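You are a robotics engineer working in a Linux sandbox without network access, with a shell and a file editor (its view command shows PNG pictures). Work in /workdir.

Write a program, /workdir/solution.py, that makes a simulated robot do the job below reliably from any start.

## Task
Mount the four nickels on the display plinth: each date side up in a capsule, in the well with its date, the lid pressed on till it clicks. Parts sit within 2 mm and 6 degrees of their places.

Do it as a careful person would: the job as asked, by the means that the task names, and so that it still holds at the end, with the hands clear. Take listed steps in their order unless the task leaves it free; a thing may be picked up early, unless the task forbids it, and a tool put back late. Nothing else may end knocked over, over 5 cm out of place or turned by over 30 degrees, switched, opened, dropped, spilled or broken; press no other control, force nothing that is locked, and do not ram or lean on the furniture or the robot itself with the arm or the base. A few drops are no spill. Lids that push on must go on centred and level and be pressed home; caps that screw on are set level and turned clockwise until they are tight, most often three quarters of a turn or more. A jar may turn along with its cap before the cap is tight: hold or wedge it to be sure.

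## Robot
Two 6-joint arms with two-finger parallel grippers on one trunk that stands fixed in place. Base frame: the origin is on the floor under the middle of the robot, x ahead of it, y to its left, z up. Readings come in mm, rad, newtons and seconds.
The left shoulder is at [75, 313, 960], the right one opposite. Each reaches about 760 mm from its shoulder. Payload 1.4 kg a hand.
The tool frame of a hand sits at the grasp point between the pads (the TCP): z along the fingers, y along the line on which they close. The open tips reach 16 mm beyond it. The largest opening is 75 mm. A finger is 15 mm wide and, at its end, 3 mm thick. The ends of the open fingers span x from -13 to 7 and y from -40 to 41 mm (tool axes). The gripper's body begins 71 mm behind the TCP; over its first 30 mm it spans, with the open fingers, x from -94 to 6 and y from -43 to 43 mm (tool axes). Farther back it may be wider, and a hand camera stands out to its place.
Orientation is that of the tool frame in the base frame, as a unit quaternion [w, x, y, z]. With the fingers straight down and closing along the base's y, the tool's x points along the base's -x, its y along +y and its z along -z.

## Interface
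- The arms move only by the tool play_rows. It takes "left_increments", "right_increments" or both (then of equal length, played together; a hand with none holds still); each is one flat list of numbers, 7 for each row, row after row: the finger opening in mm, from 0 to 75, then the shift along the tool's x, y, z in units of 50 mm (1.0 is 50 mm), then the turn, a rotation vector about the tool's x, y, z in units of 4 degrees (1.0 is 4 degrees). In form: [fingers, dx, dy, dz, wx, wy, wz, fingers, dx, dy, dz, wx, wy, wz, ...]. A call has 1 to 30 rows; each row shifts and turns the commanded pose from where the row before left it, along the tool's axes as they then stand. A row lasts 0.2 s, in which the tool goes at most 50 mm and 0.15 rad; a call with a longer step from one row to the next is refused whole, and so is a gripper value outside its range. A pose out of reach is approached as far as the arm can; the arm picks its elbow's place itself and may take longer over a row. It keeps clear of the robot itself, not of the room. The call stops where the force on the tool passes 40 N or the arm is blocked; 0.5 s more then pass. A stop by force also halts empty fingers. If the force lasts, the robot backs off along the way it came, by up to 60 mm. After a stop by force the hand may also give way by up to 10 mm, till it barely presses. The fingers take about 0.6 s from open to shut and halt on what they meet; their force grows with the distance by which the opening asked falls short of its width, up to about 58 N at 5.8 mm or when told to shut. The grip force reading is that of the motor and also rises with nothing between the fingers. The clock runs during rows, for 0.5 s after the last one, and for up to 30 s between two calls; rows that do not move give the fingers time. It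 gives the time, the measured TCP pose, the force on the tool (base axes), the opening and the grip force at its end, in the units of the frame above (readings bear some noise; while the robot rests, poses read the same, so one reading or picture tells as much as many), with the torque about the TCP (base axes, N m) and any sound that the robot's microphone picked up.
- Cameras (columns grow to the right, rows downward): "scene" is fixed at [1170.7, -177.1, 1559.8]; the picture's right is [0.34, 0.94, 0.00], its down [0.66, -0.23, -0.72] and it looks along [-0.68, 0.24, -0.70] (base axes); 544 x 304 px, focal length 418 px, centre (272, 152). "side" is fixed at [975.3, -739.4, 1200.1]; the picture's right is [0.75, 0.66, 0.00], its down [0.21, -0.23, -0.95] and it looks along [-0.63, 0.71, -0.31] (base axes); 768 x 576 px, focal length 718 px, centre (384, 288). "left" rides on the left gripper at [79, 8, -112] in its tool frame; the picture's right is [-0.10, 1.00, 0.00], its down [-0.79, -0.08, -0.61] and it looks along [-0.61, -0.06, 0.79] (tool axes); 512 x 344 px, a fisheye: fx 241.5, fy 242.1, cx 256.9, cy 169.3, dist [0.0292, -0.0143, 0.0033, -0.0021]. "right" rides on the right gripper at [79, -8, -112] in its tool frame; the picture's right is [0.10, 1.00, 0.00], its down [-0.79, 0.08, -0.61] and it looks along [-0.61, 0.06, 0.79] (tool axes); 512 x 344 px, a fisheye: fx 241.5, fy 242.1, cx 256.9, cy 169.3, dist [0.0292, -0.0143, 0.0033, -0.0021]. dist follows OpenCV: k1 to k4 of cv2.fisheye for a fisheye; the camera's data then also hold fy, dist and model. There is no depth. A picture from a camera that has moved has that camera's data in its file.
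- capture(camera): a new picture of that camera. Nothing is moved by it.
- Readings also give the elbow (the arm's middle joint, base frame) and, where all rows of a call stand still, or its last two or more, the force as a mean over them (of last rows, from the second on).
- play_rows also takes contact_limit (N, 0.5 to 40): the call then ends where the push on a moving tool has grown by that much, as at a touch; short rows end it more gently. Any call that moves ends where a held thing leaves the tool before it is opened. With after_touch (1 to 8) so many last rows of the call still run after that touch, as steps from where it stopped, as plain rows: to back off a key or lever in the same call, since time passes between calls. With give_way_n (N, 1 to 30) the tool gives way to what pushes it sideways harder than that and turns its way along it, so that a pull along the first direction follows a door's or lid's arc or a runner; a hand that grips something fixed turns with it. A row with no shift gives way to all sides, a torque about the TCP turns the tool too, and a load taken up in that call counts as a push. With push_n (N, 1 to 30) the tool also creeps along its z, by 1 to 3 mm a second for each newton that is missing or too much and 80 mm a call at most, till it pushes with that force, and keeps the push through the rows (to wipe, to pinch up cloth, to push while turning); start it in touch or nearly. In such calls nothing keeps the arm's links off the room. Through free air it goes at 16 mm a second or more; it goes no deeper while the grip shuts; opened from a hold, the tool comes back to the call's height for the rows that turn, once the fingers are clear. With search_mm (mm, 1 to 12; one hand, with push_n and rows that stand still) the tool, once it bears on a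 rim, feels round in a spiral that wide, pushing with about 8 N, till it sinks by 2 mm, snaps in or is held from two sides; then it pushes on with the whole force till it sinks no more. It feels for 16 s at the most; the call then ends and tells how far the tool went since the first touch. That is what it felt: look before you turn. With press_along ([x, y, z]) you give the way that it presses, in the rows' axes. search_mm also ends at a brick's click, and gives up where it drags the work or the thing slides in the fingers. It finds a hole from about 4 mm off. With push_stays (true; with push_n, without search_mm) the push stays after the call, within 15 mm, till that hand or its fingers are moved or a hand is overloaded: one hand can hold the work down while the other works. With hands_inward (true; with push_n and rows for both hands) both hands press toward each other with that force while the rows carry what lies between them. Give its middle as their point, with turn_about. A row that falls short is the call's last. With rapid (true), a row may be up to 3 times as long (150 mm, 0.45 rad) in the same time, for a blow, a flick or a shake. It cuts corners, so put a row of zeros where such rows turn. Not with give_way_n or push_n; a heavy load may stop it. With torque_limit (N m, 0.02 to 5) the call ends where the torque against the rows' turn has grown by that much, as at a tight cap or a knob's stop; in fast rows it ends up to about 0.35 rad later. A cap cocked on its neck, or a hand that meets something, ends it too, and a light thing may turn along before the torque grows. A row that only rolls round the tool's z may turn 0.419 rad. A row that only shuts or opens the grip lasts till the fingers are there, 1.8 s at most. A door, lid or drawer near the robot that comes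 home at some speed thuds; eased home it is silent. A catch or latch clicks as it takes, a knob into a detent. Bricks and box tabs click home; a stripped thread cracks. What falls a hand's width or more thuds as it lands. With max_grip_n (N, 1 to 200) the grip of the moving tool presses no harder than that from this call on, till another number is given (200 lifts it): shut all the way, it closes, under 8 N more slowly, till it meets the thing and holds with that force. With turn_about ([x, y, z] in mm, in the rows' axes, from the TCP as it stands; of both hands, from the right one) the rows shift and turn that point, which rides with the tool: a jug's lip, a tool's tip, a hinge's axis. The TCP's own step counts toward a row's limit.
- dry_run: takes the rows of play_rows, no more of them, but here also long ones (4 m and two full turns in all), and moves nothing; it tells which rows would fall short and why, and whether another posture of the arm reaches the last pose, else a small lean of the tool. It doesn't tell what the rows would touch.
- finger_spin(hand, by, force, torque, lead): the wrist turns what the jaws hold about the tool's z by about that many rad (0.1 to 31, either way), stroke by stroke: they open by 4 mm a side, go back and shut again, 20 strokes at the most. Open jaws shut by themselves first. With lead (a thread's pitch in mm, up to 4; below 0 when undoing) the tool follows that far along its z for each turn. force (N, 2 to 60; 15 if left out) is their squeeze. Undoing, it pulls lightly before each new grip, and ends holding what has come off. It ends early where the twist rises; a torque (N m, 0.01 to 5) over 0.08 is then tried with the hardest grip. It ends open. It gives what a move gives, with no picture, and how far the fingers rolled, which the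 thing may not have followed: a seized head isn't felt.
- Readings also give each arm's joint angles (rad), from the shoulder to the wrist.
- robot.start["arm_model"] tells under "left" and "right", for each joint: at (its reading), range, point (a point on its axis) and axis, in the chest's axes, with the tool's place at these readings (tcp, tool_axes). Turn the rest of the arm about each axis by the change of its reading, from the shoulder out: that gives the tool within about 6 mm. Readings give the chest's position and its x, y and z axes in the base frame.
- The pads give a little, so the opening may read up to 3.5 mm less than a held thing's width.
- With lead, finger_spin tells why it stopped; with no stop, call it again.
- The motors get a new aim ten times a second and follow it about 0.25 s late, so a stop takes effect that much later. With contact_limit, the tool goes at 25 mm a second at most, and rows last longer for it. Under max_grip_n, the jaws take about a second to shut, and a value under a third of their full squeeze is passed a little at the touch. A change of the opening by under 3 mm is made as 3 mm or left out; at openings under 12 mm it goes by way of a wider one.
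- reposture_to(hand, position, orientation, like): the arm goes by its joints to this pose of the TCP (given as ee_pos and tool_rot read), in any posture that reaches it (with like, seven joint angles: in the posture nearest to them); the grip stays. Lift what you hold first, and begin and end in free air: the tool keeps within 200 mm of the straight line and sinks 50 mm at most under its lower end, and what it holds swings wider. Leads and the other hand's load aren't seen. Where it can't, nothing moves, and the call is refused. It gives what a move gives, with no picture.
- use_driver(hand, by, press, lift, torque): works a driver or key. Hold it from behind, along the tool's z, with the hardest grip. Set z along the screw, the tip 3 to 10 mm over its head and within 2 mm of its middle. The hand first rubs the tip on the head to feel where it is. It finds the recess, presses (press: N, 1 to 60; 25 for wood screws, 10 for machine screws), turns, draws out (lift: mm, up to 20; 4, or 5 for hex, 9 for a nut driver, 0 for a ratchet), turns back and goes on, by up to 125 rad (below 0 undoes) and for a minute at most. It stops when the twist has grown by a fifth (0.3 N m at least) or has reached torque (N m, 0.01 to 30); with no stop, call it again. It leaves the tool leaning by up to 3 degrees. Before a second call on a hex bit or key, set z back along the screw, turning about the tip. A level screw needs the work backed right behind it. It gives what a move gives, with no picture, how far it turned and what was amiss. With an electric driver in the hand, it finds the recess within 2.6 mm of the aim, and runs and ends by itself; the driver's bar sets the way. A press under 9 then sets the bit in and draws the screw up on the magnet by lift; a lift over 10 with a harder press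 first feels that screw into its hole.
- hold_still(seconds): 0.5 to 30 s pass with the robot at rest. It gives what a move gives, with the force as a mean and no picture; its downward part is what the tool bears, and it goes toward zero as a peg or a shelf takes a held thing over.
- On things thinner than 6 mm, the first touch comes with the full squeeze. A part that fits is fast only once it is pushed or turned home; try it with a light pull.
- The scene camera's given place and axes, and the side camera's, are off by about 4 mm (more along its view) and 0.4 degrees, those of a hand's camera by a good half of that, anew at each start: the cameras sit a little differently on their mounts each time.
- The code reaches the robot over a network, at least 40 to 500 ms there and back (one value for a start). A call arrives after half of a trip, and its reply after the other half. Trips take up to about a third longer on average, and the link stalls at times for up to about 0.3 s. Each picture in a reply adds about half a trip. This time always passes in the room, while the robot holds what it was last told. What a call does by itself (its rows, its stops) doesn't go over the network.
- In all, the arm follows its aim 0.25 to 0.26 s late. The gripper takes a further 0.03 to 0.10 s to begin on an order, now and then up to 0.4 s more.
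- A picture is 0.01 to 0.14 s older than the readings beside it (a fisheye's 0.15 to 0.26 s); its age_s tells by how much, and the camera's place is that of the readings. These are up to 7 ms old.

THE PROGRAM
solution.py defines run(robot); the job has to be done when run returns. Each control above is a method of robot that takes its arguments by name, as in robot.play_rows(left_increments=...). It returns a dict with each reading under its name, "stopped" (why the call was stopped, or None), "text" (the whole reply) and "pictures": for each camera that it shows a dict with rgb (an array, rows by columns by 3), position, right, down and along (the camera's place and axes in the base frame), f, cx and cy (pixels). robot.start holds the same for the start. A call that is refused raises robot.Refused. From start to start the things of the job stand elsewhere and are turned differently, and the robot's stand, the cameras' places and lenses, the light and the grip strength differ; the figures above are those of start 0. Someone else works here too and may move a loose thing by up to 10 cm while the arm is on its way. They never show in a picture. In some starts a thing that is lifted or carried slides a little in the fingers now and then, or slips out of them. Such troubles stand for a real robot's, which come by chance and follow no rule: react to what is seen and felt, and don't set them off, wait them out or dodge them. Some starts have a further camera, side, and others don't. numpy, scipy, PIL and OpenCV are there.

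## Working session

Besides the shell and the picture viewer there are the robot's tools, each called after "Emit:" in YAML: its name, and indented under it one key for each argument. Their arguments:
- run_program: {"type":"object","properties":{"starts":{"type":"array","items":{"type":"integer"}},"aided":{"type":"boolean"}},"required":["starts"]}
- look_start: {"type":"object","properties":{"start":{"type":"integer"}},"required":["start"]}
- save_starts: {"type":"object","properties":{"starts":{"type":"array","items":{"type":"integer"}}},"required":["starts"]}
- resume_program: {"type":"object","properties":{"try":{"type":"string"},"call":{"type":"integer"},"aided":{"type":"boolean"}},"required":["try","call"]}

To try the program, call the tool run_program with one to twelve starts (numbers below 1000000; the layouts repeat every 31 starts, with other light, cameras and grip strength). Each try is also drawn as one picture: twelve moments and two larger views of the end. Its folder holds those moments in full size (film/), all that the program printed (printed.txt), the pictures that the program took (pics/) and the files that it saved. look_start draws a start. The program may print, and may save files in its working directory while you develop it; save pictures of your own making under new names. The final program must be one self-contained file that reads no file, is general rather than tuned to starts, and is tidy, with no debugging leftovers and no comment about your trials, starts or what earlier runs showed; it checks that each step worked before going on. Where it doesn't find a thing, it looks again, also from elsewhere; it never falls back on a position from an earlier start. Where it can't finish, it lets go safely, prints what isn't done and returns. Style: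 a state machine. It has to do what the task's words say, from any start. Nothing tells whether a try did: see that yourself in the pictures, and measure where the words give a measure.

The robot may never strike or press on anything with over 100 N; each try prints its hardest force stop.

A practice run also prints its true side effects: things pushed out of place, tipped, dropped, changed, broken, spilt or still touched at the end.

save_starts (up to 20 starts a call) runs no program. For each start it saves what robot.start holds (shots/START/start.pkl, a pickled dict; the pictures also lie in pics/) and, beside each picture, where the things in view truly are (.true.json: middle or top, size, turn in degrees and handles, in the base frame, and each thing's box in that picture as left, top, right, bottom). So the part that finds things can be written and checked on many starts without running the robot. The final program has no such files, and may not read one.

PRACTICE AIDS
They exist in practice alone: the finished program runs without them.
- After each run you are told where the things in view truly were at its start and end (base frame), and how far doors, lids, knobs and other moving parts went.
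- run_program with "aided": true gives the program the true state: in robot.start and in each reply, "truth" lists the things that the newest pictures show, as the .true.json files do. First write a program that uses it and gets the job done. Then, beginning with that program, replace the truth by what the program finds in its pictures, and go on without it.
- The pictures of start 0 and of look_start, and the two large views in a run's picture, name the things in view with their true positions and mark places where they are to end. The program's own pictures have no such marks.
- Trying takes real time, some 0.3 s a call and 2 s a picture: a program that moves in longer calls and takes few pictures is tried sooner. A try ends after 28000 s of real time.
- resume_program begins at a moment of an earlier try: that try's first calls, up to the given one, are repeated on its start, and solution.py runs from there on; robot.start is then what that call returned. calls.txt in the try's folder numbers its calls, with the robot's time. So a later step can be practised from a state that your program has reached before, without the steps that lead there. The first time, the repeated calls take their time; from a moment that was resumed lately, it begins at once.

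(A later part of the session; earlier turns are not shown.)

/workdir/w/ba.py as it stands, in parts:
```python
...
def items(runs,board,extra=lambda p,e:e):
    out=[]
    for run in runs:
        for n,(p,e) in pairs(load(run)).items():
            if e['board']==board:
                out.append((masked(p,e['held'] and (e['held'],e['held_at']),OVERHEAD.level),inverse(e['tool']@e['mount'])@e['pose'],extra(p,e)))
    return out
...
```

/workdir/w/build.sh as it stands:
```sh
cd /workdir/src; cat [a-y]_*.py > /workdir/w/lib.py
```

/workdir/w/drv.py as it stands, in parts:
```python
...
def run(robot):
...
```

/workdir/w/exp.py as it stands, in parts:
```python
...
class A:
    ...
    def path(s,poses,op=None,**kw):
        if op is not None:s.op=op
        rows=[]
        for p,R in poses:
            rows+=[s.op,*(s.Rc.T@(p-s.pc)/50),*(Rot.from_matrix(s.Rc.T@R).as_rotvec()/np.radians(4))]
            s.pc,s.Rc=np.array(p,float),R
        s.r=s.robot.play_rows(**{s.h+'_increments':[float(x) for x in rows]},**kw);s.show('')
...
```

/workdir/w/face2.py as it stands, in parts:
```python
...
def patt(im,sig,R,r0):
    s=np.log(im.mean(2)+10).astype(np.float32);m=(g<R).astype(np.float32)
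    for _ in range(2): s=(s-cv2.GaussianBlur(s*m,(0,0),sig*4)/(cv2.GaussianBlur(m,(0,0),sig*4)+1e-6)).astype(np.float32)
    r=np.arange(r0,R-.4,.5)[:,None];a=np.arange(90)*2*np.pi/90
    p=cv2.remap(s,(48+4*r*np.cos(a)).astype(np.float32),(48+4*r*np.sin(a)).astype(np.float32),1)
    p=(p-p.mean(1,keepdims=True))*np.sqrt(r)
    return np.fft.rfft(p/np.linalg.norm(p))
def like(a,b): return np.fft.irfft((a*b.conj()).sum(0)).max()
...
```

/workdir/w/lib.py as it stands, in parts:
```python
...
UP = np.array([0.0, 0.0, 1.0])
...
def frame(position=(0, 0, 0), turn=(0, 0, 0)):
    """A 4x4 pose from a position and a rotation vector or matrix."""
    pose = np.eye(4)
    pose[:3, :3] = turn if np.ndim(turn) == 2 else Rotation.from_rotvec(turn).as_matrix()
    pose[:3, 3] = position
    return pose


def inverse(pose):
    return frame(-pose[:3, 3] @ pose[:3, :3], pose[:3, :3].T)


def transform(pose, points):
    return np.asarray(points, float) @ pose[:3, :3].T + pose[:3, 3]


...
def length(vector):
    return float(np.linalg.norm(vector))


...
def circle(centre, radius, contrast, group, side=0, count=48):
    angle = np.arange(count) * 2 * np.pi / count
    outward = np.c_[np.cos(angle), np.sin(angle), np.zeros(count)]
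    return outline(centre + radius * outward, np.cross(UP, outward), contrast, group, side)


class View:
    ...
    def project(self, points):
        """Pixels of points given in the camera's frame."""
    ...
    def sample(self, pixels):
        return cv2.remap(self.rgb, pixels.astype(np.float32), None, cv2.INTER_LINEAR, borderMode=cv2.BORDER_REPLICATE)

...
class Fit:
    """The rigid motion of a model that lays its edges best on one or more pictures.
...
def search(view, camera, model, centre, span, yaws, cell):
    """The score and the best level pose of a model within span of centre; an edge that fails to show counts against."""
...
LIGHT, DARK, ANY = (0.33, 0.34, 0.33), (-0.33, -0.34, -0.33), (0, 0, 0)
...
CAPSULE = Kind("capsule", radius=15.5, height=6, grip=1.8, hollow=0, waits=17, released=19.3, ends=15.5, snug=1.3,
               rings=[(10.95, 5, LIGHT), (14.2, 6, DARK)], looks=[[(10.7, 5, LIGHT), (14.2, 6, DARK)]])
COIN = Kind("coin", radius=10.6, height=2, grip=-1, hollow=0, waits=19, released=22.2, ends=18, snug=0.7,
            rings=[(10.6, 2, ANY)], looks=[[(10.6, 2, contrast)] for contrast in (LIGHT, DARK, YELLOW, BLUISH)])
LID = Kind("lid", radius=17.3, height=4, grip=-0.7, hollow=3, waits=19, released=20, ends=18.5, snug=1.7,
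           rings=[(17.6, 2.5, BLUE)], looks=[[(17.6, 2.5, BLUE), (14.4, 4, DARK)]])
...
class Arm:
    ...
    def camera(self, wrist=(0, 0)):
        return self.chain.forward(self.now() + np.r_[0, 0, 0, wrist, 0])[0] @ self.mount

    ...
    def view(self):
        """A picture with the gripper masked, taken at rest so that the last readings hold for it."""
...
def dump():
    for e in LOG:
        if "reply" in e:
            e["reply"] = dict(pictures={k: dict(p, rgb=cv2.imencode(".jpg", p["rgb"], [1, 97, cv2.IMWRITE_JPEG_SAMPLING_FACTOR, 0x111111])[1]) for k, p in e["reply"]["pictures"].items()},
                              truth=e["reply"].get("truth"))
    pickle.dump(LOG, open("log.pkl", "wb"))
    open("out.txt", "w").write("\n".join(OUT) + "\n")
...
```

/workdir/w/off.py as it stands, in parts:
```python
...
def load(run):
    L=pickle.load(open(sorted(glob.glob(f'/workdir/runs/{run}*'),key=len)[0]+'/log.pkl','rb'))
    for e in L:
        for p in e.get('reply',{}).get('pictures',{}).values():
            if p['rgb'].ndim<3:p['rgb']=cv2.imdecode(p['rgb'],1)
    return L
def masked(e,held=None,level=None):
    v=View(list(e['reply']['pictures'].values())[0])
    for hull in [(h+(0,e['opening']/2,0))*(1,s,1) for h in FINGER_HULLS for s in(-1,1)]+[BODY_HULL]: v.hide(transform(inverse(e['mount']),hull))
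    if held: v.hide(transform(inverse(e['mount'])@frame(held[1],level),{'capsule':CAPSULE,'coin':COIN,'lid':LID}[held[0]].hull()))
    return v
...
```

```bash
cd /workdir; cat src/y_dev.py; cat w/face.py; cat w/face2.py; cat w/ed.py; cat w/e.sh; cat w/f.sh; cat w/sh.py; cat w/snap.py; ls runs | tail -30
```

```text
# DEV-BEGIN
import pickle
np.set_printoptions(precision=2, suppress=True, linewidth=220)
LOG = []
OUT = []
TRUTH = [None]


class Fatal(Exception):
    pass


def say(*words):
    OUT.append(" ".join(str(np.round(w, 2)) if isinstance(w, (float, np.ndarray)) else str(w) for w in words))


def trace(kind, arm, *more):
    r = arm.reading
    entry = dict(kind=kind, hand=arm.hand, aim=arm.aim.copy(), q=arm.joints(), bias=arm.bias.copy(), mount=arm.mount, tool=arm.pose((0, 0, 0)),
                 opening=arm.read("opening"), t=r["time_s"], trim=arm.trim.copy())
    if kind in ("play", "reposture"):
        extra = [l for l in r["text"].split("\n") if not l.startswith(("left_", "right_", "chest", "time_s")) and "joints allow" not in l]
        say(" ", kind, arm.hand[0], r["time_s"], "tip", arm.pose()[:3, 3], "lag", (1e3 * (arm.aim - arm.joints())).round(1), "F", arm.read("contact_force"),
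            "op", arm.read("opening"), arm.read("finger_force"), r["stopped"] or "", *extra)
    elif kind == "picture":
        entry["reply"] = more[0]
        TRUTH[:] = [more[0].get("truth")]
        entry["n"] = sum(e["kind"] == "picture" for e in LOG)
        say("  picture", entry["n"])
    elif kind == "locate":
        entry.update(board=more[0].name, pose=more[0].pose.copy(), edges=more[0].edges(), held=arm.held and arm.held.kind.name, held_at=arm.held_at)
        say("  locate", more[0].name, more[1].count, more[1].share, more[1].state[:3], np.degrees(more[1].state[3:6]), more[1].state[6:10])
    elif kind in ("sight", "held"):
        entry.update(part=more[0].kind.name, place=more[0].place.copy(), pose=more[0].board.pose.copy(), held_at=arm.held_at, tilt=arm.stance.tilt)
        say("  " + kind, more[0].kind.name, more[1].count, more[1].share, more[1].state[:2], more[1].state[8:10], "->", more[0].place + more[1].state[:3])
    elif kind == "calibrate":
        say("  calibrate", more[0].share, more[0].state[:3], more[0].state[6])
    LOG.append(entry)


def truth(part):
    """(dz, tilt) of the true thing of the part's kind nearest to where it is believed to be, and its offset from the plinth's well."""
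    t = TRUTH[0]
    if not t:
        return ""
    t = t["things"] if isinstance(t, dict) else t
    key = {"capsule": "coin capsule", "coin": "nickel", "lid": "capsule lid"}[part.kind.name]
    c = [x for x in t if key in x["name"]]
    if not c:
        return "truth: none"
    x = min(c, key=lambda x: length(x["centre"] - part.position()))
    if part.board.name == "table":
        return f"truth {x['name']} {x['centre']} tilt {x.get('tilt')}"
    p = [x for x in t if x["name"] == "display plinth"]
    o = ""
    if p and part.board.name == "plinth":
        o = (transform(inverse(level(*p[0]["centre"][:2], np.radians(p[0]["yaw"]))), x["centre"]) - min(ROW, key=lambda r: length(r - part.place)))[:2].round(1)
    return f"truth {x['name']} z {x['centre'][2] - 760} tilt {x.get('tilt')} {o}"


INJECT = []


def inject(job):
    """Test faults: an offset of the release, or a drop at a share of the way."""
    e = job.errand
    if not INJECT or e.board is not job.plinth:
        return 0
    what = INJECT.pop(0)
    say("INJECT", what)
    if what is None:
        return 0
    if what[0] == "drop":
        a = e.arm
        goal = transform(e.board.pose, e.place + (what[2], what[3], 0))
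        a.travel(a.pose()[:3, 3] * (1 - what[1]) + goal * what[1], CARRY_HEIGHT)
        a.grip(e.part.kind.gape)
        raise Trouble("dropped for a test")
    return np.r_[what, 0]


class Counted:
    """The robot, with its calls counted for checkpoints."""
    def __init__(self, robot):
        self.robot, self.start, self.Refused, self.calls = robot, robot.start, robot.Refused, 0

    def __getattr__(self, name):
        if name.startswith("__"):
        def call(**k):
            self.calls += 1
            return getattr(self.robot, name)(**k)
        return call

    def __reduce__(self):
        return (int, (self.calls,))


def checkpoint(job, state=None):
    if isinstance(job.robot, Counted):
        say("@", job.robot.calls, state and state.__name__)
        job.resume = state and state.__name__
        pickle.dump(job, open(f"job{job.robot.calls}.pkl", "wb"))


def restore(robot, path):
    job = pickle.load(open(path, "rb"))
    robot.calls = job.robot
    for holder in [job] + job.arms:
        holder.robot = robot
    return job


def dump():
    for e in LOG:
        if "reply" in e:
            e["reply"] = dict(pictures={k: dict(p, rgb=cv2.imencode(".jpg", p["rgb"], [1, 97, cv2.IMWRITE_JPEG_SAMPLING_FACTOR, 0x111111])[1]) for k, p in e["reply"]["pictures"].items()},
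                              truth=e["reply"].get("truth"))
    pickle.dump(LOG, open("log.pkl", "wb"))
    open("out.txt", "w").write("\n".join(OUT) + "\n")
# DEV-END
import cv2,numpy as np,glob,pickle,sys,os
from lib import *
from off import load
def collect(run):
    L=load(run);out=[];last=None;seen=set()
    for e in L:
        if e['kind']=='picture': last=e
        if e['kind']=='sight' and e['part']=='coin' and last is not None and id(last) not in seen:
            t=last['reply'].get('truth');t=t['things'] if isinstance(t,dict) else t
            pos=transform(e['pose'],e['place']);c=[x for x in t or [] if ' nickel' in x['name']]
            if not c: continue
            x=min(c,key=lambda x:length(x['centre']-pos))
            v=View(list(last['reply']['pictures'].values())[0]);cam=e['tool']@e['mount']
            tc=inverse(cam)@e['pose']@frame(e['place']);stray=np.allclose(e['pose'][:2,3],0)
            f=Fit([(v,COIN.edges,tc)],[3,3,8,.1,.1,1e-5] if stray else [3,3,1e-3,1e-5,1e-5,1e-5],(5,3,2,2))
            if f.count<25:continue
            seen.add(id(last));tc=tc@frame(f.state[:3])
            g=np.stack(np.meshgrid(np.arange(-12,12.1,.25),np.arange(-12,12.1,.25),2),-1)[:,:,0]
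            im=v.sample(v.project(transform(tc,g)))
            out.append(dict(run=run,name=x['name'][:3],tilt=x.get('tilt') or 0,d=length(tc[:3,3]),where='table' if stray else 'ped' if e['place'][2]>18.5 else 'cap',im=im,hand=e['hand'],yaw=x['yaw']))
    return out
if __name__=='__main__':
    A=pickle.load(open('faces.pkl','rb')) if os.path.exists('faces.pkl') else {}
    for pat in sys.argv[1:]:
        for d in sorted(glob.glob(f'/workdir/runs/{pat}*')):
            r=d.split('/')[-1]
            if r not in A:A[r]=collect(r)
    pickle.dump(A,open('faces.pkl','wb'));print({k[-7:]:len(v) for k,v in A.items()})
import cv2,numpy as np,pickle,sys
A=pickle.load(open('faces.pkl','rb'))
g=np.hypot(*np.meshgrid(np.arange(-12,12.1,.25),np.arange(-12,12.1,.25)))
def patt(im,sig,R,r0):
    s=np.log(im.mean(2)+10).astype(np.float32);m=(g<R).astype(np.float32)
    for _ in range(2): s=(s-cv2.GaussianBlur(s*m,(0,0),sig*4)/(cv2.GaussianBlur(m,(0,0),sig*4)+1e-6)).astype(np.float32)
    r=np.arange(r0,R-.4,.5)[:,None];a=np.arange(90)*2*np.pi/90
    p=cv2.remap(s,(48+4*r*np.cos(a)).astype(np.float32),(48+4*r*np.sin(a)).astype(np.float32),1)
    p=(p-p.mean(1,keepdims=True))*np.sqrt(r)
    return np.fft.rfft(p/np.linalg.norm(p))
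def like(a,b): return np.fft.irfft((a*b.conj()).sum(0)).max()
if __name__=='__main__':
  for sig,R,r0 in ((1.0,8.6,1),(1.5,8.6,1),(1.0,8.6,4),(1.5,8.6,4),(.7,8.6,4),(1.0,8,4.5)):
    res={}
    for run,v in A.items():
        refs=[(x,patt(x['im'],sig,R,r0)) for x in v if x['where']=='ped' and x['d']<170]
        for x in v:
            if x['where']!='ped' and refs and x['d']<180:
                p=patt(x['im'],sig,R,r0);s=sorted([like(p,q) for y,q in refs if y['name']==x['name']] or [0])
                res.setdefault((x['where'],x['tilt']>90),[]).append(s[-1])
    print(sig,R,r0,{k:(len(v),*np.percentile(v,[0,5,20,50,100]).round(2).tolist()) for k,v in res.items()})
def sub(f,a,b,n=1):
    f='/workdir/src/'+f; s=open(f).read()
    assert s.count(a)>=1,(f,a)
    assert n==0 or s.count(a)==n,(f,a,s.count(a))
    open(f,'w').write(s.replace(a,b))
def between(f,a,b,new):
    f='/workdir/src/'+f; s=open(f).read()
    i=s.index(a); j=s.index(b,i) if b else len(s)
    open(f,'w').write(s[:i]+new+s[j:])
# events of a run: sh w/e.sh RUNPREFIX [pattern]
for d in /workdir/runs/$1*; do echo "== $d"; awk '/^  picture/{n=$2;next} /^@/{c=$2;next} /^MISS/{m++;l=$0;next} /^  (play|reposture)/{if($0~/stopped|heard/){sub(/lag.*\] F/,"F");print "   " substr($0,1,200)};next} /^  /{if($0~/^  (locate|sight|held|follow|calibrate|surprise|restless)/)next} {if(m){$0=$0 " (" m " " substr(l,5) ")"};m=0;gsub(/  +/," ");gsub(/\[ /,"[");print "@" c "/" n " " $0}' $d/out.txt | grep -a "${2:-.}" | cut -c1-220; done
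sh /workdir/w/e.sh $1 | grep -av "DECIDE\|  scan\|PICK [a-z]* [a-z]* \(cap\|coin\|lid\)\|PUT\|DATES\|INJECT None\|dropped for\|HELD.*z 2[01].0 tilt 0\|heard: snap\|^@.* TOW [0-9]" | sed 's/truth/T/;s/ spare.*//;s/np.float64//g;s/\(\.[0-9]\)[0-9]*/\1/g;s/coin capsule/cap/;s/capsule lid/lid/' | cut -c1-${2:-130}
# montage of logged pictures: python sh.py RUN crop scale cols idx...
import sys,glob,pickle,cv2,numpy as np
from off import load
L=[e for e in load(sys.argv[1]) if e['kind']=='picture']
crop={'full':(0,344,0,512),'top':(0,230,0,512),'tip':(85,185,197,317),'mid':(50,200,157,357)}[sys.argv[2]];sc=float(sys.argv[3]);cols=int(sys.argv[4]);T=[]
idx=[]
for a in sys.argv[5:]:
    idx+=list(range(*map(int,a.split(':')))) if ':' in a else [int(a)]
for i in idx:
    p=list(L[i]['reply']['pictures'].values())[0];im=cv2.resize(p['rgb'][crop[0]:crop[1],crop[2]:crop[3],::-1],None,fx=sc,fy=sc,interpolation=cv2.INTER_CUBIC)
    cv2.putText(im,str(i),(3,14),0,.5,(0,255,0));T.append(im)
while len(T)%cols:T.append(T[0]*0)
cv2.imwrite('/workdir/w/m.png',np.vstack([np.hstack(T[i:i+cols]) for i in range(0,len(T),cols)]))
import glob,re,sys
for d in sorted(glob.glob('/workdir/runs/0[23]*')):
    try:L=open(d+'/out.txt',errors='ignore').read().split('\n')
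    except: continue
    st=''
    for i,l in enumerate(L):
        if l.startswith('@'):st=l
        if 'heard' in l:
            nxt=[x for x in L[i+1:i+4] if not x.startswith('  pic')][0]
            chk=next((x for x in L[i:] if x.startswith('CHECK')),'')
            z=re.search(r'z (\S+) tilt (\S+)',chk)
            early=nxt.startswith('MISS') or 'press' not in st
            if early or (z and z.group(1)!='21.0'): print(d[-12:],st,l[l.index('tip'):l.index('lag')],l[l.index('F ['):][:70],'EARLY' if early else '',chk[6:10],z and z.groups())
034_start318
034_start321
034_start340
035_start222
035_start225
035_start235
035_start247
035_start324
035_start325
035_start330
035_start338
036_start225
037_start247
038_start225
039_start403
039_start404
039_start406
039_start407
039_start409
039_start410
039_start412
039_start413
039_start415
039_start416
040_start407
041_start407
042_start404
043_start404
044_start404
045_start404
```

```bash
cd /workdir/w; cat off.py; python sh.py 045_start404 mid 2 3 18 19 20 38 39 40 60 61 62; sh e.sh 045 "X " | cut -c1-170
```

```text
# offline helpers on logged runs
import sys,glob,pickle;sys.path.insert(0,'/workdir/w')
from lib import *
def load(run):
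    L=pickle.load(open(sorted(glob.glob(f'/workdir/runs/{run}*'),key=len)[0]+'/log.pkl','rb'))
    for e in L:
        for p in e.get('reply',{}).get('pictures',{}).values():
            if p['rgb'].ndim<3:p['rgb']=cv2.imdecode(p['rgb'],1)
    return L
def masked(e,held=None,level=None):
    v=View(list(e['reply']['pictures'].values())[0])
    for hull in [(h+(0,e['opening']/2,0))*(1,s,1) for h in FINGER_HULLS for s in(-1,1)]+[BODY_HULL]: v.hide(transform(inverse(e['mount']),hull))
    if held: v.hide(transform(inverse(e['mount'])@frame(held[1],level),{'capsule':CAPSULE,'coin':COIN,'lid':LID}[held[0]].hull()))
    return v
def pairs(L):
    out={}
    for e in L:
        if e['kind']=='picture': p=e
        if e['kind']=='locate': out[p['n']]=(p,e)
    return out
def draw(v,fit,k=0,sc=3,box=None):
    im=cv2.resize(np.clip(v.lens['rgb'][...,::-1]*1.0,0,255).astype(np.uint8),None,fx=sc,fy=sc,interpolation=cv2.INTER_CUBIC)
    px,out,st,vis=fit.found[k]
    for p,o,s,w,r in zip(px,out,st,vis,fit.residual):
        if w: cv2.circle(im,tuple(((p+o*r+.5)*sc).round().astype(int).tolist()),1,(0,255,0) if abs(r)<.7 and s>0 else (0,0,255),-1)
    return im if box is None else im[box[0]*sc:box[1]*sc,box[2]*sc:box[3]*sc]
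== /workdir/runs/045_start404
@/6 X over [310.48 79.44 779.2 ] 26.16 20.0 15.5 ([317.0, 79.0, 782.0], 0) (4 [0.42 0. -0.8 ])
@/7 X cock1 [310.64 78.41 776.7 ] 25.79 20.5 5.6 ([317.0, 78.0, 780.0], 2)
@/8 X cock3 [310.07 78.25 773.07] 25.66 20.5 6.4 ([317.0, 79.0, 777.0], 32)
@/9 X cock5 [310.3 76.84 770.46] 25.43 20.5 4.8 ([317.0, 78.0, 776.0], 43)
@/10 X up [309.94 76.84 809.43] 25.79 20.5 4.6 ([315.0, 77.0, 813.0], 43)
@/14 X tipped [489.46 -329.65 788.98] 57.74 20.5 4.6 ([494.0, -329.0, 801.0], 126)
@/18 X end [488.95 -326.53 811.78] 26.36 32.6 0.1 ([473.0, -328.0, 761.0], 180)
@/19 X low [486.63 -324.91 787.75] 25.95 32.6 0.0 ([473.0, -328.0, 761.0], 180)
@/20 X low [487.02 -325.43 779.02] 26.14 32.6 0.1 ([473.0, -328.0, 761.0], 180)
@/26 X over [412.29 -219.94 782.98] 26.02 34.3 16.0 ([415.0, -222.0, 786.0], 0) (5 [0.02 0.8 -0.83])
@/27 X cock1 [413.17 -221.28 778.83] 25.68 34.5 6.1 ([416.0, -223.0, 783.0], 7)
@/28 X cock3 [410.5 -222.4 773.85] 25.1 34.5 6.2 ([414.0, -223.0, 778.0], 29)
@/29 X cock5 [409.64 -222.61 772.39] 24.97 34.5 6.4 ([414.0, -223.0, 778.0], 29)
@/30 X up [410.45 -222.46 810.23] 25.95 34.5 5.9 ([413.0, -223.0, 814.0], 28)
@/34 X tipped [538.49 -239. 789.79] 57.67 34.5 5.8 ([545.0, -237.0, 802.0], 111)
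@/38 X end [539.88 -239.78 812.22] 25.79 45.5 0.0 ([513.0, -242.0, 762.0], 180)
@/39 X low [540.08 -238.74 789.55] 26.05 45.5 0.0 ([513.0, -242.0, 762.0], 180)
@/40 X low [540.7 -239.15 780.84] 26.12 45.5 0.1 ([513.0, -242.0, 762.0], 180)
@/48 X over [400.55 166.05 781.7 ] 26.03 29.9 17.0 ([406.0, 167.0, 783.0], 1) (7 [0.73 -0.21 -0.17])
@/49 X cock1 [399.48 164.49 777.59] 25.49 30.1 7.1 ([405.0, 166.0, 780.0], 1)
@/50 X cock3 [399.17 164.37 773.79] 25.29 30.1 6.0 ([406.0, 166.0, 777.0], 25)
@/51 X cock5 [398.78 164.2 773.11] 25.1 30.1 6.0 ([406.0, 166.0, 777.0], 25)
@/52 X up [398.04 165.29 809.26] 25.99 30.1 6.8 ([403.0, 167.0, 811.0], 25)
@/56 X tipped [489.16 171.89 790.4 ] 57.96 30.1 5.4 ([503.0, 171.0, 801.0], 108)
@/60 X end [487.21 167.15 812.81] 26.92 42.2 0.0 ([475.0, 173.0, 763.0], 180)
@/61 X low [486.18 166.61 789.28] 26.11 42.2 0.0 ([475.0, 173.0, 763.0], 180)
@/62 X low [486.24 165.75 779.95] 26.11 42.2 0.0 ([475.0, 173.0, 763.0], 180)
```

View /workdir/w/m.png

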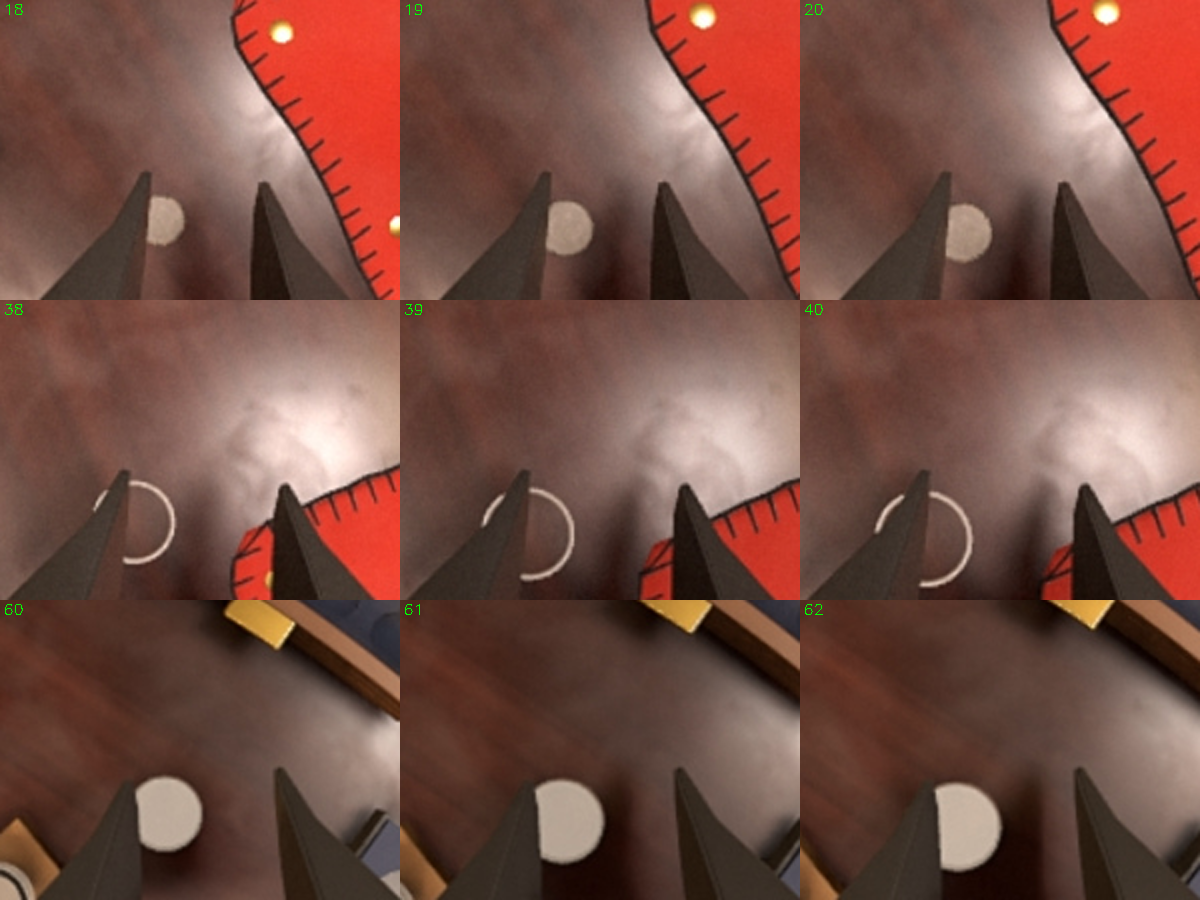

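```bash
cd /workdir/w; sh build.sh; cat > strays.py <<'E'
import cv2,numpy as np,glob,pickle,sys,os
from off import *
A=pickle.load(open('strays.pkl','rb')) if os.path.exists('strays.pkl') else {}
KEY={"capsule": "coin capsule", "coin": " nickel", "lid": "capsule lid"}
for d in sorted(glob.glob('/workdir/runs/0[2-9]*')):
    r=d.split('/')[-1]
    if r in A or not os.path.exists(d+'/log.pkl'): continue
    try: L=pickle.load(open(d+'/log.pkl','rb'))
    except Exception as e: A[r]=[];continue
    out=[]
    for e in L:
        if e['kind']!='picture': continue
        cam,p=list(e['reply']['pictures'].items())[0]
        t=e['reply'].get('truth')
        if cam=='scene' or not t: continue
        t=t['things'] if isinstance(t,dict) else t
        for kind,key in KEY.items():
            for x in t:
                if key in x['name'] and x['centre'][2]<773 and length(np.array(x['centre'])-e['tool'][:3,3])<150:
                    out.append(dict(kind=kind,x=x,e=e,run=r))
    A[r]=out
pickle.dump(A,open('strays.pkl','wb'))
import collections
for r,v in A.items():
    if v: print(r,dict(collections.Counter((s['kind'],s['x'].get('tilt',0)) for s in v)))
E
python strays.py
```

```text
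030_start32 {('coin', 180): 63, ('lid', 0): 8}
030_start47 {('capsule', 0): 6, ('lid', 35): 1, ('lid', 33): 2, ('lid', 28): 4}
030_start55 {('capsule', 0): 7, ('coin', 0): 15, ('capsule', 180): 38}
030_start60 {('lid', 0): 26, ('lid', 24): 1, ('lid', 21): 3, ('lid', 20): 1, ('lid', 19): 4, ('lid', 18): 8, ('lid', 17): 2, ('lid', 178): 5, ('lid', 1): 2, ('lid', 2): 1}
031_start222 {('coin', 180): 5}
035_start225 {('coin', 0): 14}
036_start225 {('coin', 0): 23}
038_start225 {('coin', 0): 14}
039_start409 {('capsule', 180): 26}
042_start404 {('coin', 53): 1, ('coin', 54): 1, ('coin', 55): 2, ('coin', 0): 1}
043_start404 {('coin', 32): 1}
044_start404 {('coin', 39): 1}
045_start404 {('coin', 180): 20, ('lid', 180): 5, ('capsule', 180): 5}
```

```bash
cd /workdir/w; cat > st2.py <<'E'
from off import *
A=pickle.load(open('strays.pkl','rb'))
def rings(l): return np.vstack([circle((0,0,z),r,c,2+k) for k,(r,z,c) in enumerate(l)])
U={'capsule':rings([(15.5,6,LIGHT)]),'lid':rings([(17.4,4,LIGHT),(15.9,4,DARK)])}
K={'capsule':CAPSULE,'lid':LID}
for r,v in A.items():
  last=None
  for s in v:
    if s['kind']=='coin':continue
    e=dict(s['e']);cam,p=list(e['reply']['pictures'].items())[0];p=dict(p)
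    if p['rgb'].ndim<3:p['rgb']=cv2.imdecode(p['rgb'],1)
    e['reply']=dict(pictures={cam:p});view=masked(e);camera=e['tool']@e['mount'];k=K[s['kind']]
    c=np.array(s['x']['centre'])-k.height/2*UP
    d=length(camera[:3,3]-c)
    key=(s['kind'],s['x'].get('tilt',0),int(d/25))
    if key==last:continue
    last=key
    a,b=(search(view,camera,m,c,25,[0],1.5) for m in (k.looks[0],U[k.name]))
    pose=max(a,b,key=lambda f:f[0])[1];tc=inverse(camera)@pose
    F=[Fit([(view,m,tc)],[3,3,8,.1,.1,1e-5],(5,3,2,2)) for m in (k.edges,k.looks[0],U[k.name])]
    print(r[:3],r[9:],k.name,s['x'].get('tilt',0),int(d),'search %.2f %.2f'%(a[0],b[0]),(pose[:3,3]-c)[:2].round(),' | '.join('%d %.2f z%.0f'%(f.count,f.share,f.state[2]) for f in F))
E
python st2.py
```

```text
030 32 lid 0 246 search 0.52 0.18 [-8.  0.] 48 1.00 z1 | 96 1.00 z2 | 90 0.94 z-5
030 32 lid 0 214 search 0.55 0.20 [-10.  -2.] 48 1.00 z-0 | 96 1.00 z2 | 96 1.00 z-5
030 32 lid 0 163 search 0.59 0.25 [-10.  -2.] 48 1.00 z1 | 96 1.00 z3 | 66 0.69 z-2
030 32 lid 0 245 search 0.53 0.19 [-4. -2.] 48 1.00 z1 | 96 1.00 z2 | 90 0.94 z-5
030 32 lid 0 217 search 0.54 0.25 [-4.  0.] 48 1.00 z2 | 96 1.00 z4 | 91 0.95 z-3
030 32 lid 0 162 search 0.55 0.28 [-4. -3.] 48 1.00 z3 | 96 1.00 z4 | 64 0.67 z-0
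030 47 capsule 0 249 search 0.27 0.27 [ 0. -4.] 96 1.00 z-5 | 96 1.00 z-3 | 13 0.27 z-8
030 47 capsule 0 272 search 0.25 0.26 [ 0. -3.] 96 1.00 z-1 | 96 1.00 z0 | 30 0.62 z-3
030 47 capsule 0 210 search 0.31 0.27 [-8. -8.] 96 1.00 z-5 | 96 1.00 z-4 | 48 1.00 z8
030 47 capsule 0 162 search 0.31 0.25 [-8. -6.] 96 1.00 z-3 | 96 1.00 z-2 | 48 1.00 z5
030 47 lid 35 168 search 0.09 0.03 [-3. -6.] 10 0.45 z-2 | 14 0.40 z-1 | 10 0.29 z2
030 47 lid 33 201 search 0.05 0.01 [-2. -6.] 7 0.33 z-4 | 16 0.42 z-5 | 11 0.31 z-5
030 47 lid 33 166 search 0.08 0.02 [-3. -3.] 6 0.38 z-2 | 14 0.42 z-3 | 8 0.26 z-3
030 47 lid 28 212 search 0.10 0.05 [-2. -6.] 11 0.65 z-1 | 18 0.56 z-2 | 11 0.37 z-1
030 47 lid 28 161 search 0.03 0.02 [-18.  -9.] 4 0.44 z-0 | 4 0.44 z-0 | 3 0.23 z0
030 47 lid 28 212 search 0.16 0.05 [-2. -8.] 17 0.61 z1 | 24 0.50 z-2 | 21 0.41 z-4
030 55 capsule 0 249 search 0.29 0.26 [  8. -10.] 96 1.00 z-3 | 96 1.00 z-1 | 19 0.40 z-9
030 55 capsule 0 219 search 0.34 0.26 [4. 2.] 96 1.00 z-5 | 96 1.00 z-3 | 48 1.00 z8
030 55 capsule 0 170 search 0.38 0.22 [4. 0.] 96 1.00 z-3 | 95 0.99 z-2 | 48 1.00 z5
030 55 capsule 0 217 search 0.38 0.20 [ 4. -2.] 96 1.00 z-4 | 96 1.00 z-3 | 48 1.00 z9
030 55 capsule 0 165 search 0.41 0.27 [4. 0.] 96 1.00 z-2 | 95 0.99 z-1 | 48 1.00 z5
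030 55 capsule 180 251 search -0.05 0.66 [ 6. -9.] 14 0.15 z3 | 12 0.12 z3 | 48 1.00 z0
030 55 capsule 180 280 search 0.07 0.23 [ 6. -6.] 13 0.33 z-2 | 11 0.28 z-3 | 15 1.00 z0
030 55 capsule 180 261 search -0.06 0.63 [12. -4.] 12 0.12 z-3 | 12 0.12 z-3 | 48 1.00 z-1
030 55 capsule 180 281 search 0.06 0.19 [ 6. -8.] 13 0.39 z-2 | 13 0.38 z-2 | 13 1.00 z1
030 55 capsule 180 263 search -0.07 0.63 [10. -6.] 13 0.14 z6 | 15 0.16 z7 | 48 1.00 z-2
030 55 capsule 180 281 search 0.05 0.25 [ 6. -9.] 12 0.27 z-2 | 13 0.30 z-2 | 17 1.00 z1
030 55 capsule 180 262 search -0.06 0.63 [12. -8.] 15 0.16 z6 | 17 0.18 z7 | 48 1.00 z-2
030 55 capsule 180 280 search 0.06 0.19 [ 6. -8.] 12 0.35 z-1 | 13 0.38 z-2 | 13 1.00 z1
030 55 capsule 180 262 search -0.07 0.64 [10. -4.] 14 0.15 z6 | 12 0.12 z4 | 48 1.00 z-2
030 55 capsule 180 281 search 0.05 0.25 [  6. -10.] 14 0.32 z-1 | 13 0.30 z-2 | 17 1.00 z1
030 55 capsule 180 262 search -0.07 0.62 [12. -8.] 13 0.14 z6 | 13 0.14 z6 | 48 1.00 z-2
030 55 capsule 180 281 search 0.06 0.22 [ 6. -8.] 14 0.38 z-2 | 13 0.34 z-2 | 15 1.00 z1
030 55 capsule 180 262 search -0.07 0.63 [10. -4.] 12 0.12 z4 | 12 0.12 z2 | 48 1.00 z-2
030 55 capsule 180 281 search 0.06 0.23 [ 8. -9.] 13 0.32 z-1 | 13 0.32 z-1 | 16 1.00 z2
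030 55 capsule 180 263 search -0.07 0.62 [12. -6.] 14 0.15 z-1 | 15 0.16 z-2 | 48 1.00 z-1
030 60 lid 0 245 search 0.52 0.24 [3. 0.] 48 1.00 z1 | 96 1.00 z3 | 96 1.00 z-5
030 60 lid 0 216 search 0.50 0.19 [ 4. -9.] 48 1.00 z-1 | 96 1.00 z1 | 96 1.00 z-6
030 60 lid 0 164 search 0.55 0.17 [ 4. -8.] 48 1.00 z-2 | 96 1.00 z1 | 84 0.88 z-5
030 60 lid 0 216 search 0.55 0.19 [ 3. -6.] 48 1.00 z-2 | 96 1.00 z1 | 95 0.99 z-6
030 60 lid 0 160 search 0.54 0.15 [ 4. -8.] 48 1.00 z-2 | 96 1.00 z-0 | 92 0.96 z-6
030 60 lid 24 166 search 0.05 0.01 [-2. 16.] 12 0.55 z-2 | 10 0.28 z-2 | 8 0.22 z-1
030 60 lid 0 244 search 0.54 0.19 [ 4. -8.] 48 1.00 z-0 | 96 1.00 z1 | 94 0.98 z-7
030 60 lid 21 248 search 0.21 0.10 [ 4. -9.] 32 0.86 z-1 | 66 0.85 z-2 | 36 0.49 z-5
030 60 lid 0 216 search 0.55 0.20 [ 4. -4.] 48 1.00 z-2 | 96 1.00 z1 | 96 1.00 z-6
030 60 lid 21 224 search 0.02 0.01 [2. 2.] 2 0.25 z-1 | 2 0.25 z-1 | 4 0.80 z2
030 60 lid 0 159 search 0.47 0.14 [ 6. -6.] 48 1.00 z-2 | 96 1.00 z0 | 77 0.80 z-5
030 60 lid 21 172 search 0.02 0.00 [-10.  22.] 8 0.35 z-1 | 13 0.39 z0 | 9 0.21 z-0
030 60 lid 0 158 search 0.47 0.11 [ 6. -8.] 48 1.00 z-2 | 96 1.00 z-0 | 83 0.86 z-5
030 60 lid 20 172 search 0.05 0.01 [-10.  22.] 7 0.33 z-3 | 11 0.37 z-3 | 5 0.14 z-2
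030 60 lid 0 256 search 0.47 0.16 [ 4. -4.] 48 1.00 z-1 | 96 1.00 z1 | 95 0.99 z-7
030 60 lid 19 265 search 0.12 0.05 [ 4. -8.] 16 0.94 z0 | 29 0.91 z-0 | 21 0.68 z-0
030 60 lid 0 214 search 0.52 0.22 [-3. -2.] 48 1.00 z-1 | 96 1.00 z2 | 96 1.00 z-5
030 60 lid 19 228 search 0.01 0.00 [-18. -16.] 0 0.00 z0 | 0 0.00 z0 | 0 0.00 z0
030 60 lid 0 161 search 0.57 0.23 [-3. -3.] 48 1.00 z-0 | 96 1.00 z2 | 81 0.84 z-3
030 60 lid 19 180 search 0.08 0.07 [-6.  0.] 12 1.00 z1 | 15 0.75 z1 | 18 0.86 z1
030 60 lid 0 159 search 0.52 0.18 [-3. -3.] 48 1.00 z-0 | 95 0.99 z2 | 81 0.84 z-3
030 60 lid 19 178 search 0.06 0.06 [-6.  0.] 8 1.00 z2 | 8 1.00 z2 | 12 0.92 z1
030 60 lid 0 246 search 0.41 0.15 [-3. -3.] 48 1.00 z-0 | 96 1.00 z2 | 95 0.99 z-6
030 60 lid 18 259 search 0.02 0.01 [-6.  9.] 6 0.55 z-1 | 7 0.47 z-1 | 6 0.32 z-1
030 60 lid 0 216 search 0.46 0.15 [-12.  -2.] 48 1.00 z-2 | 96 1.00 z0 | 91 0.95 z-6
030 60 lid 18 231 search 0.02 0.01 [-20.  14.] 3 0.30 z-0 | 3 0.23 z-0 | 2 0.10 z-1
030 60 lid 0 160 search 0.52 0.15 [-10.   2.] 43 1.00 z-1 | 90 0.99 z1 | 81 0.86 z-5
030 60 lid 18 181 search 0.07 0.07 [-14.   4.] 9 1.00 z1 | 11 0.69 z0 | 16 1.00 z-0
030 60 lid 0 159 search 0.55 0.17 [-10.   2.] 48 1.00 z-1 | 93 0.97 z1 | 84 0.88 z-4
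030 60 lid 18 180 search 0.00 0.00 [  0. -14.] 0 0.00 z0 | 0 0.00 z0 | 0 0.00 z0
030 60 lid 18 249 search 0.03 -0.02 [ 2. -4.] 22 0.51 z-1 | 49 0.55 z-6 | 35 0.40 z-5
030 60 lid 18 222 search -0.03 -0.11 [-8. -2.] 47 0.98 z-7 | 65 0.68 z-7 | 73 0.76 z-9
030 60 lid 18 198 search 0.10 -0.03 [-6.  0.] 48 1.00 z-4 | 66 0.69 z-3 | 78 0.81 z-8
030 60 lid 17 227 search 0.07 -0.05 [ 3. -4.] 48 1.00 z-5 | 64 0.67 z-5 | 77 0.80 z-8
030 60 lid 17 203 search 0.11 0.01 [ 0. -6.] 43 0.90 z-5 | 67 0.70 z-5 | 81 0.84 z-8
030 60 lid 0 195 search 0.21 0.05 [-2. -3.] 33 0.69 z-2 | 59 0.61 z-0 | 55 0.57 z-4
030 60 lid 178 188 search 0.18 0.11 [-2. -3.] 27 1.00 z2 | 27 0.57 z3 | 50 1.00 z1
030 60 lid 0 217 search 0.26 0.05 [-2. -3.] 35 0.73 z-3 | 68 0.71 z-1 | 65 0.68 z-5
030 60 lid 178 240 search 0.27 0.18 [ 0. -4.] 42 1.00 z5 | 88 0.98 z9 | 90 1.00 z2
030 60 lid 178 205 search 0.39 0.32 [-6. -8.] 48 1.00 z3 | 78 0.81 z7 | 96 1.00 z0
030 60 lid 0 230 search 0.31 0.07 [-6. -9.] 37 0.77 z-5 | 73 0.76 z-3 | 69 0.72 z-8
030 60 lid 178 169 search 0.38 0.26 [-4. -8.] 48 1.00 z1 | 63 0.66 z3 | 96 1.00 z-0
030 60 lid 0 194 search 0.28 0.08 [-6. -9.] 35 0.73 z-5 | 71 0.74 z-3 | 72 0.75 z-8
030 60 lid 178 160 search 0.35 0.29 [-3. -6.] 46 0.96 z0 | 55 0.57 z3 | 95 0.99 z-1
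030 60 lid 1 187 search 0.28 0.06 [-8. -8.] 33 0.69 z-4 | 65 0.68 z-1 | 62 0.65 z-7
030 60 lid 0 217 search 0.33 0.15 [-3. -3.] 37 0.77 z-2 | 82 0.85 z1 | 79 0.82 z-7
030 60 lid 2 166 search 0.43 0.16 [-3. -3.] 37 0.77 z-1 | 74 0.77 z1 | 68 0.71 z-5
030 60 lid 1 217 search 0.44 0.20 [-4. -2.] 37 0.77 z-1 | 80 0.83 z2 | 77 0.80 z-7
030 60 lid 0 164 search 0.32 0.09 [-4. -3.] 37 0.77 z-4 | 77 0.80 z-2 | 70 0.73 z-8
030 60 lid 0 206 search 0.32 0.15 [-3. -2.] 34 0.71 z-1 | 71 0.74 z2 | 73 0.76 z-5
039 409 capsule 180 251 search -0.01 0.67 [ 3. -3.] 17 0.18 z3 | 16 0.17 z2 | 48 1.00 z-3
039 409 capsule 180 249 search 0.09 0.25 [0. 4.] 13 0.30 z0 | 12 0.28 z-1 | 18 1.00 z-0
039 409 capsule 180 260 search -0.03 0.44 [ 2. -2.] 32 0.33 z-4 | 37 0.39 z-4 | 40 0.83 z-5
039 409 capsule 180 215 search 0.04 0.32 [-2.  0.] 12 0.21 z-1 | 12 0.21 z-1 | 24 1.00 z1
039 409 capsule 180 193 search 0.05 0.35 [-2. -2.] 17 0.29 z4 | 16 0.28 z5 | 21 0.88 z-2
039 409 capsule 180 236 search -0.01 0.66 [ 0. -2.] 15 0.17 z4 | 13 0.15 z3 | 48 1.00 z0
039 409 capsule 180 218 search 0.06 0.37 [3. 4.] 12 0.20 z-2 | 12 0.19 z-2 | 25 1.00 z2
039 409 capsule 180 231 search 0.06 0.40 [3. 4.] 13 0.18 z-1 | 11 0.15 z-2 | 27 1.00 z2
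039 409 capsule 180 220 search -0.01 0.65 [-2.  3.] 20 0.21 z5 | 21 0.22 z5 | 48 1.00 z-1
045 404 lid 180 250 search 0.30 0.17 [-2.  3.] 48 1.00 z3 | 65 0.68 z3 | 91 0.95 z0
045 404 lid 180 206 search 0.27 0.20 [-2.  0.] 24 1.00 z2 | 42 0.84 z2 | 48 1.00 z1
045 404 lid 180 184 search 0.27 0.18 [-2.  0.] 22 1.00 z1 | 32 0.68 z1 | 44 1.00 z0
045 404 capsule 180 223 search -0.10 0.54 [-8. -3.] 12 0.12 z3 | 10 0.10 z3 | 48 1.00 z-5
045 404 capsule 180 181 search -0.03 0.44 [-6.  2.] 10 0.13 z3 | 10 0.12 z2 | 30 1.00 z-1
045 404 capsule 180 172 search 0.00 0.42 [-6.  0.] 10 0.14 z1 | 10 0.14 z0 | 28 1.00 z-1
```

```bash
cd /workdir/w; python face.py 030 031_start222 035_start225 036 038 039 045 | cut -c1-600; cat > st3.py <<'E'
from off import *
import face2
A=pickle.load(open('strays.pkl','rb'));F=pickle.load(open('faces.pkl','rb'))
S=[]
g=np.stack(np.meshgrid(np.arange(-12,12.1,.25),np.arange(-12,12.1,.25),2),-1)[:,:,0]
for r,v in A.items():
  for s in v:
    if s['kind']!='coin' or s['x'].get('tilt',0) not in(0,180):continue
    e=dict(s['e']);cam,p=list(e['reply']['pictures'].items())[0];p=dict(p)
    camera=e['tool']@e['mount'];c=np.array(s['x']['centre'])-UP;d=length(camera[:3,3]-c)
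    if d>185: continue
    if p['rgb'].ndim<3:p['rgb']=cv2.imdecode(p['rgb'],1)
    e['reply']=dict(pictures={cam:p});view=masked(e)
    pose=max((search(view,camera,m,c,25,[0],1.5) for m in COIN.looks),key=lambda f:f[0])[1];tc=inverse(camera)@pose
    f=Fit([(view,COIN.edges,tc)],[3,3,8,.1,.1,1e-5],(5,3,2,2))
    if f.count<40:continue
    im=view.sample(view.project(transform(tc@frame(f.state[:3]),g)))
    S.append(dict(run=r,name=s['x']['name'][:3],tilt=s['x'].get('tilt',0),d=d,im=im))
pickle.dump(S,open('sfaces.pkl','wb'))
import collections;print(collections.Counter((s['run'],s['name'],s['tilt']) for s in S))
E
python st3.py
```

```text
{'start32': 21, 'start47': 7, 'start55': 9, 'start60': 11, 'tart222': 18, 'tart225': 11, 'tart235': 16, 'tart247': 16, 'tart324': 15, 'tart325': 17, 'tart330': 16, 'tart338': 20, 'tart403': 16, 'tart404': 3, 'tart406': 17, 'tart407': 17, 'tart409': 12, 'tart410': 16, 'tart412': 18, 'tart413': 16, 'tart415': 15, 'tart416': 16}
Counter({('035_start225', 'dar', 0): 6, ('036_start225', 'dar', 0): 6, ('038_start225', 'dar', 0): 5, ('030_start32', 'shi', 180): 2, ('030_start32', 'mod', 180): 2, ('042_start404', 'shi', 0): 1, ('045_start404', 'shi', 180): 1})
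```

```bash
cd /workdir/w; cat > st4.py <<'E'
from off import *
import face2
S=pickle.load(open('sfaces.pkl','rb'));F=pickle.load(open('faces.pkl','rb'))
def polar(im,r0,r1,wl,wh):
    s=np.log(im.mean(2)+10).astype(np.float32)
    r=np.arange(r0,r1,.5)[:,None];a=np.arange(90)*2*np.pi/90
    p=cv2.remap(s,(48+4*r*np.cos(a)).astype(np.float32),(48+4*r*np.sin(a)).astype(np.float32),1)
    f=np.fft.rfft(p)*np.sqrt(r);k=np.arange(f.shape[1])
    f=f*((k>=2)&(k>2*np.pi*r/wl)&(k<2*np.pi*r/wh))
    return f/np.linalg.norm(np.fft.irfft(f))
def refs(run):
    st=run.split('_')[1];return [x for r,v in F.items() if r.endswith(st) for x in v if x['where']=='ped' and x['d']<170]
for name,fn in [('old',lambda im:face2.patt(im,1.5,8.6,1))]+[(str(a),lambda im,a=a:polar(im,*a)) for a in ((1,8.3,8,1),(1,8.3,12,1),(1,8.3,20,1),(1,8.3,12,2),(1,8.3,8,2),(1,8.3,6,1.5),(1,7.3,12,2))]:
    res={0:[],180:[]}
    for s in S:
        R=[x for x in refs(s['run']) if x['name']==s['name']]
        res[s['tilt']].append(max(face2.like(fn(s['im']),fn(x['im'])) for x in R))
    print(name,np.array(res[0]),np.array(res[180]))
T=[cv2.resize(np.clip((s['im']-s['im'][30:66,30:66].mean())*3+128,0,255)[::-1,:,::-1].astype(np.uint8),None,fx=1.3,fy=1.3) for s in S]
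R=[x for r in ('035_start225','030_start32','039_start404') for x in F[r] if x['where']=='ped' and x['d']<170]
T+=[cv2.resize(np.clip((s['im']-s['im'][30:66,30:66].mean())*3+128,0,255)[::-1,:,::-1].astype(np.uint8),None,fx=1.3,fy=1.3) for s in R]
while len(T)%9:T.append(T[0]*0)
cv2.imwrite('m.png',np.vstack([np.hstack(T[i:i+9]) for i in range(0,len(T),9)]));print([(s['tilt'],int(s['d'])) for s in S])
E
python st4.py
```

```text
old [0.57 0.53 0.64 0.5  0.66 0.81 0.58 0.58 0.6  0.54 0.55 0.54 0.53 0.6  0.58 0.61 0.8  0.52] [0.29 0.29 0.24 0.29 0.22]
(1, 8.3, 8, 1) [0.57 0.52 0.78 0.62 0.74 0.73 0.55 0.66 0.65 0.53 0.62 0.66 0.5  0.64 0.62 0.44 0.74 0.63] [0.29 0.27 0.34 0.39 0.36]
(1, 8.3, 12, 1) [0.41 0.44 0.8  0.64 0.56 0.84 0.43 0.41 0.55 0.48 0.52 0.53 0.53 0.66 0.66 0.57 0.81 0.64] [0.36 0.3  0.32 0.38 0.44]
(1, 8.3, 20, 1) [0.57 0.58 0.91 0.84 0.76 0.93 0.6  0.46 0.69 0.59 0.51 0.69 0.65 0.82 0.83 0.87 0.89 0.58] [0.32 0.4  0.44 0.48 0.5 ]
(1, 8.3, 12, 2) [0.41 0.44 0.8  0.64 0.57 0.84 0.43 0.41 0.55 0.48 0.52 0.53 0.53 0.66 0.66 0.58 0.82 0.64] [0.36 0.3  0.32 0.38 0.45]
(1, 8.3, 8, 2) [0.58 0.52 0.78 0.62 0.74 0.74 0.55 0.66 0.65 0.53 0.62 0.66 0.5  0.64 0.62 0.44 0.74 0.63] [0.29 0.27 0.34 0.4  0.37]
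(1, 8.3, 6, 1.5) [0.64 0.53 0.75 0.55 0.71 0.67 0.66 0.65 0.69 0.51 0.64 0.67 0.59 0.6  0.58 0.46 0.74 0.38] [0.3  0.22 0.28 0.3  0.34]
(1, 7.3, 12, 2) [0.42 0.48 0.8  0.62 0.67 0.86 0.4  0.42 0.57 0.46 0.49 0.54 0.59 0.72 0.73 0.7  0.84 0.59] [0.5  0.34 0.32 0.37 0.53]
[(180, 170), (180, 164), (180, 163), (180, 155), (0, 161), (0, 161), (0, 160), (0, 158), (0, 160), (0, 154), (0, 160), (0, 163), (0, 162), (0, 161), (0, 158), (0, 160), (0, 161), (0, 160), (0, 160), (0, 159), (0, 154), (0, 182), (180, 101)]
```

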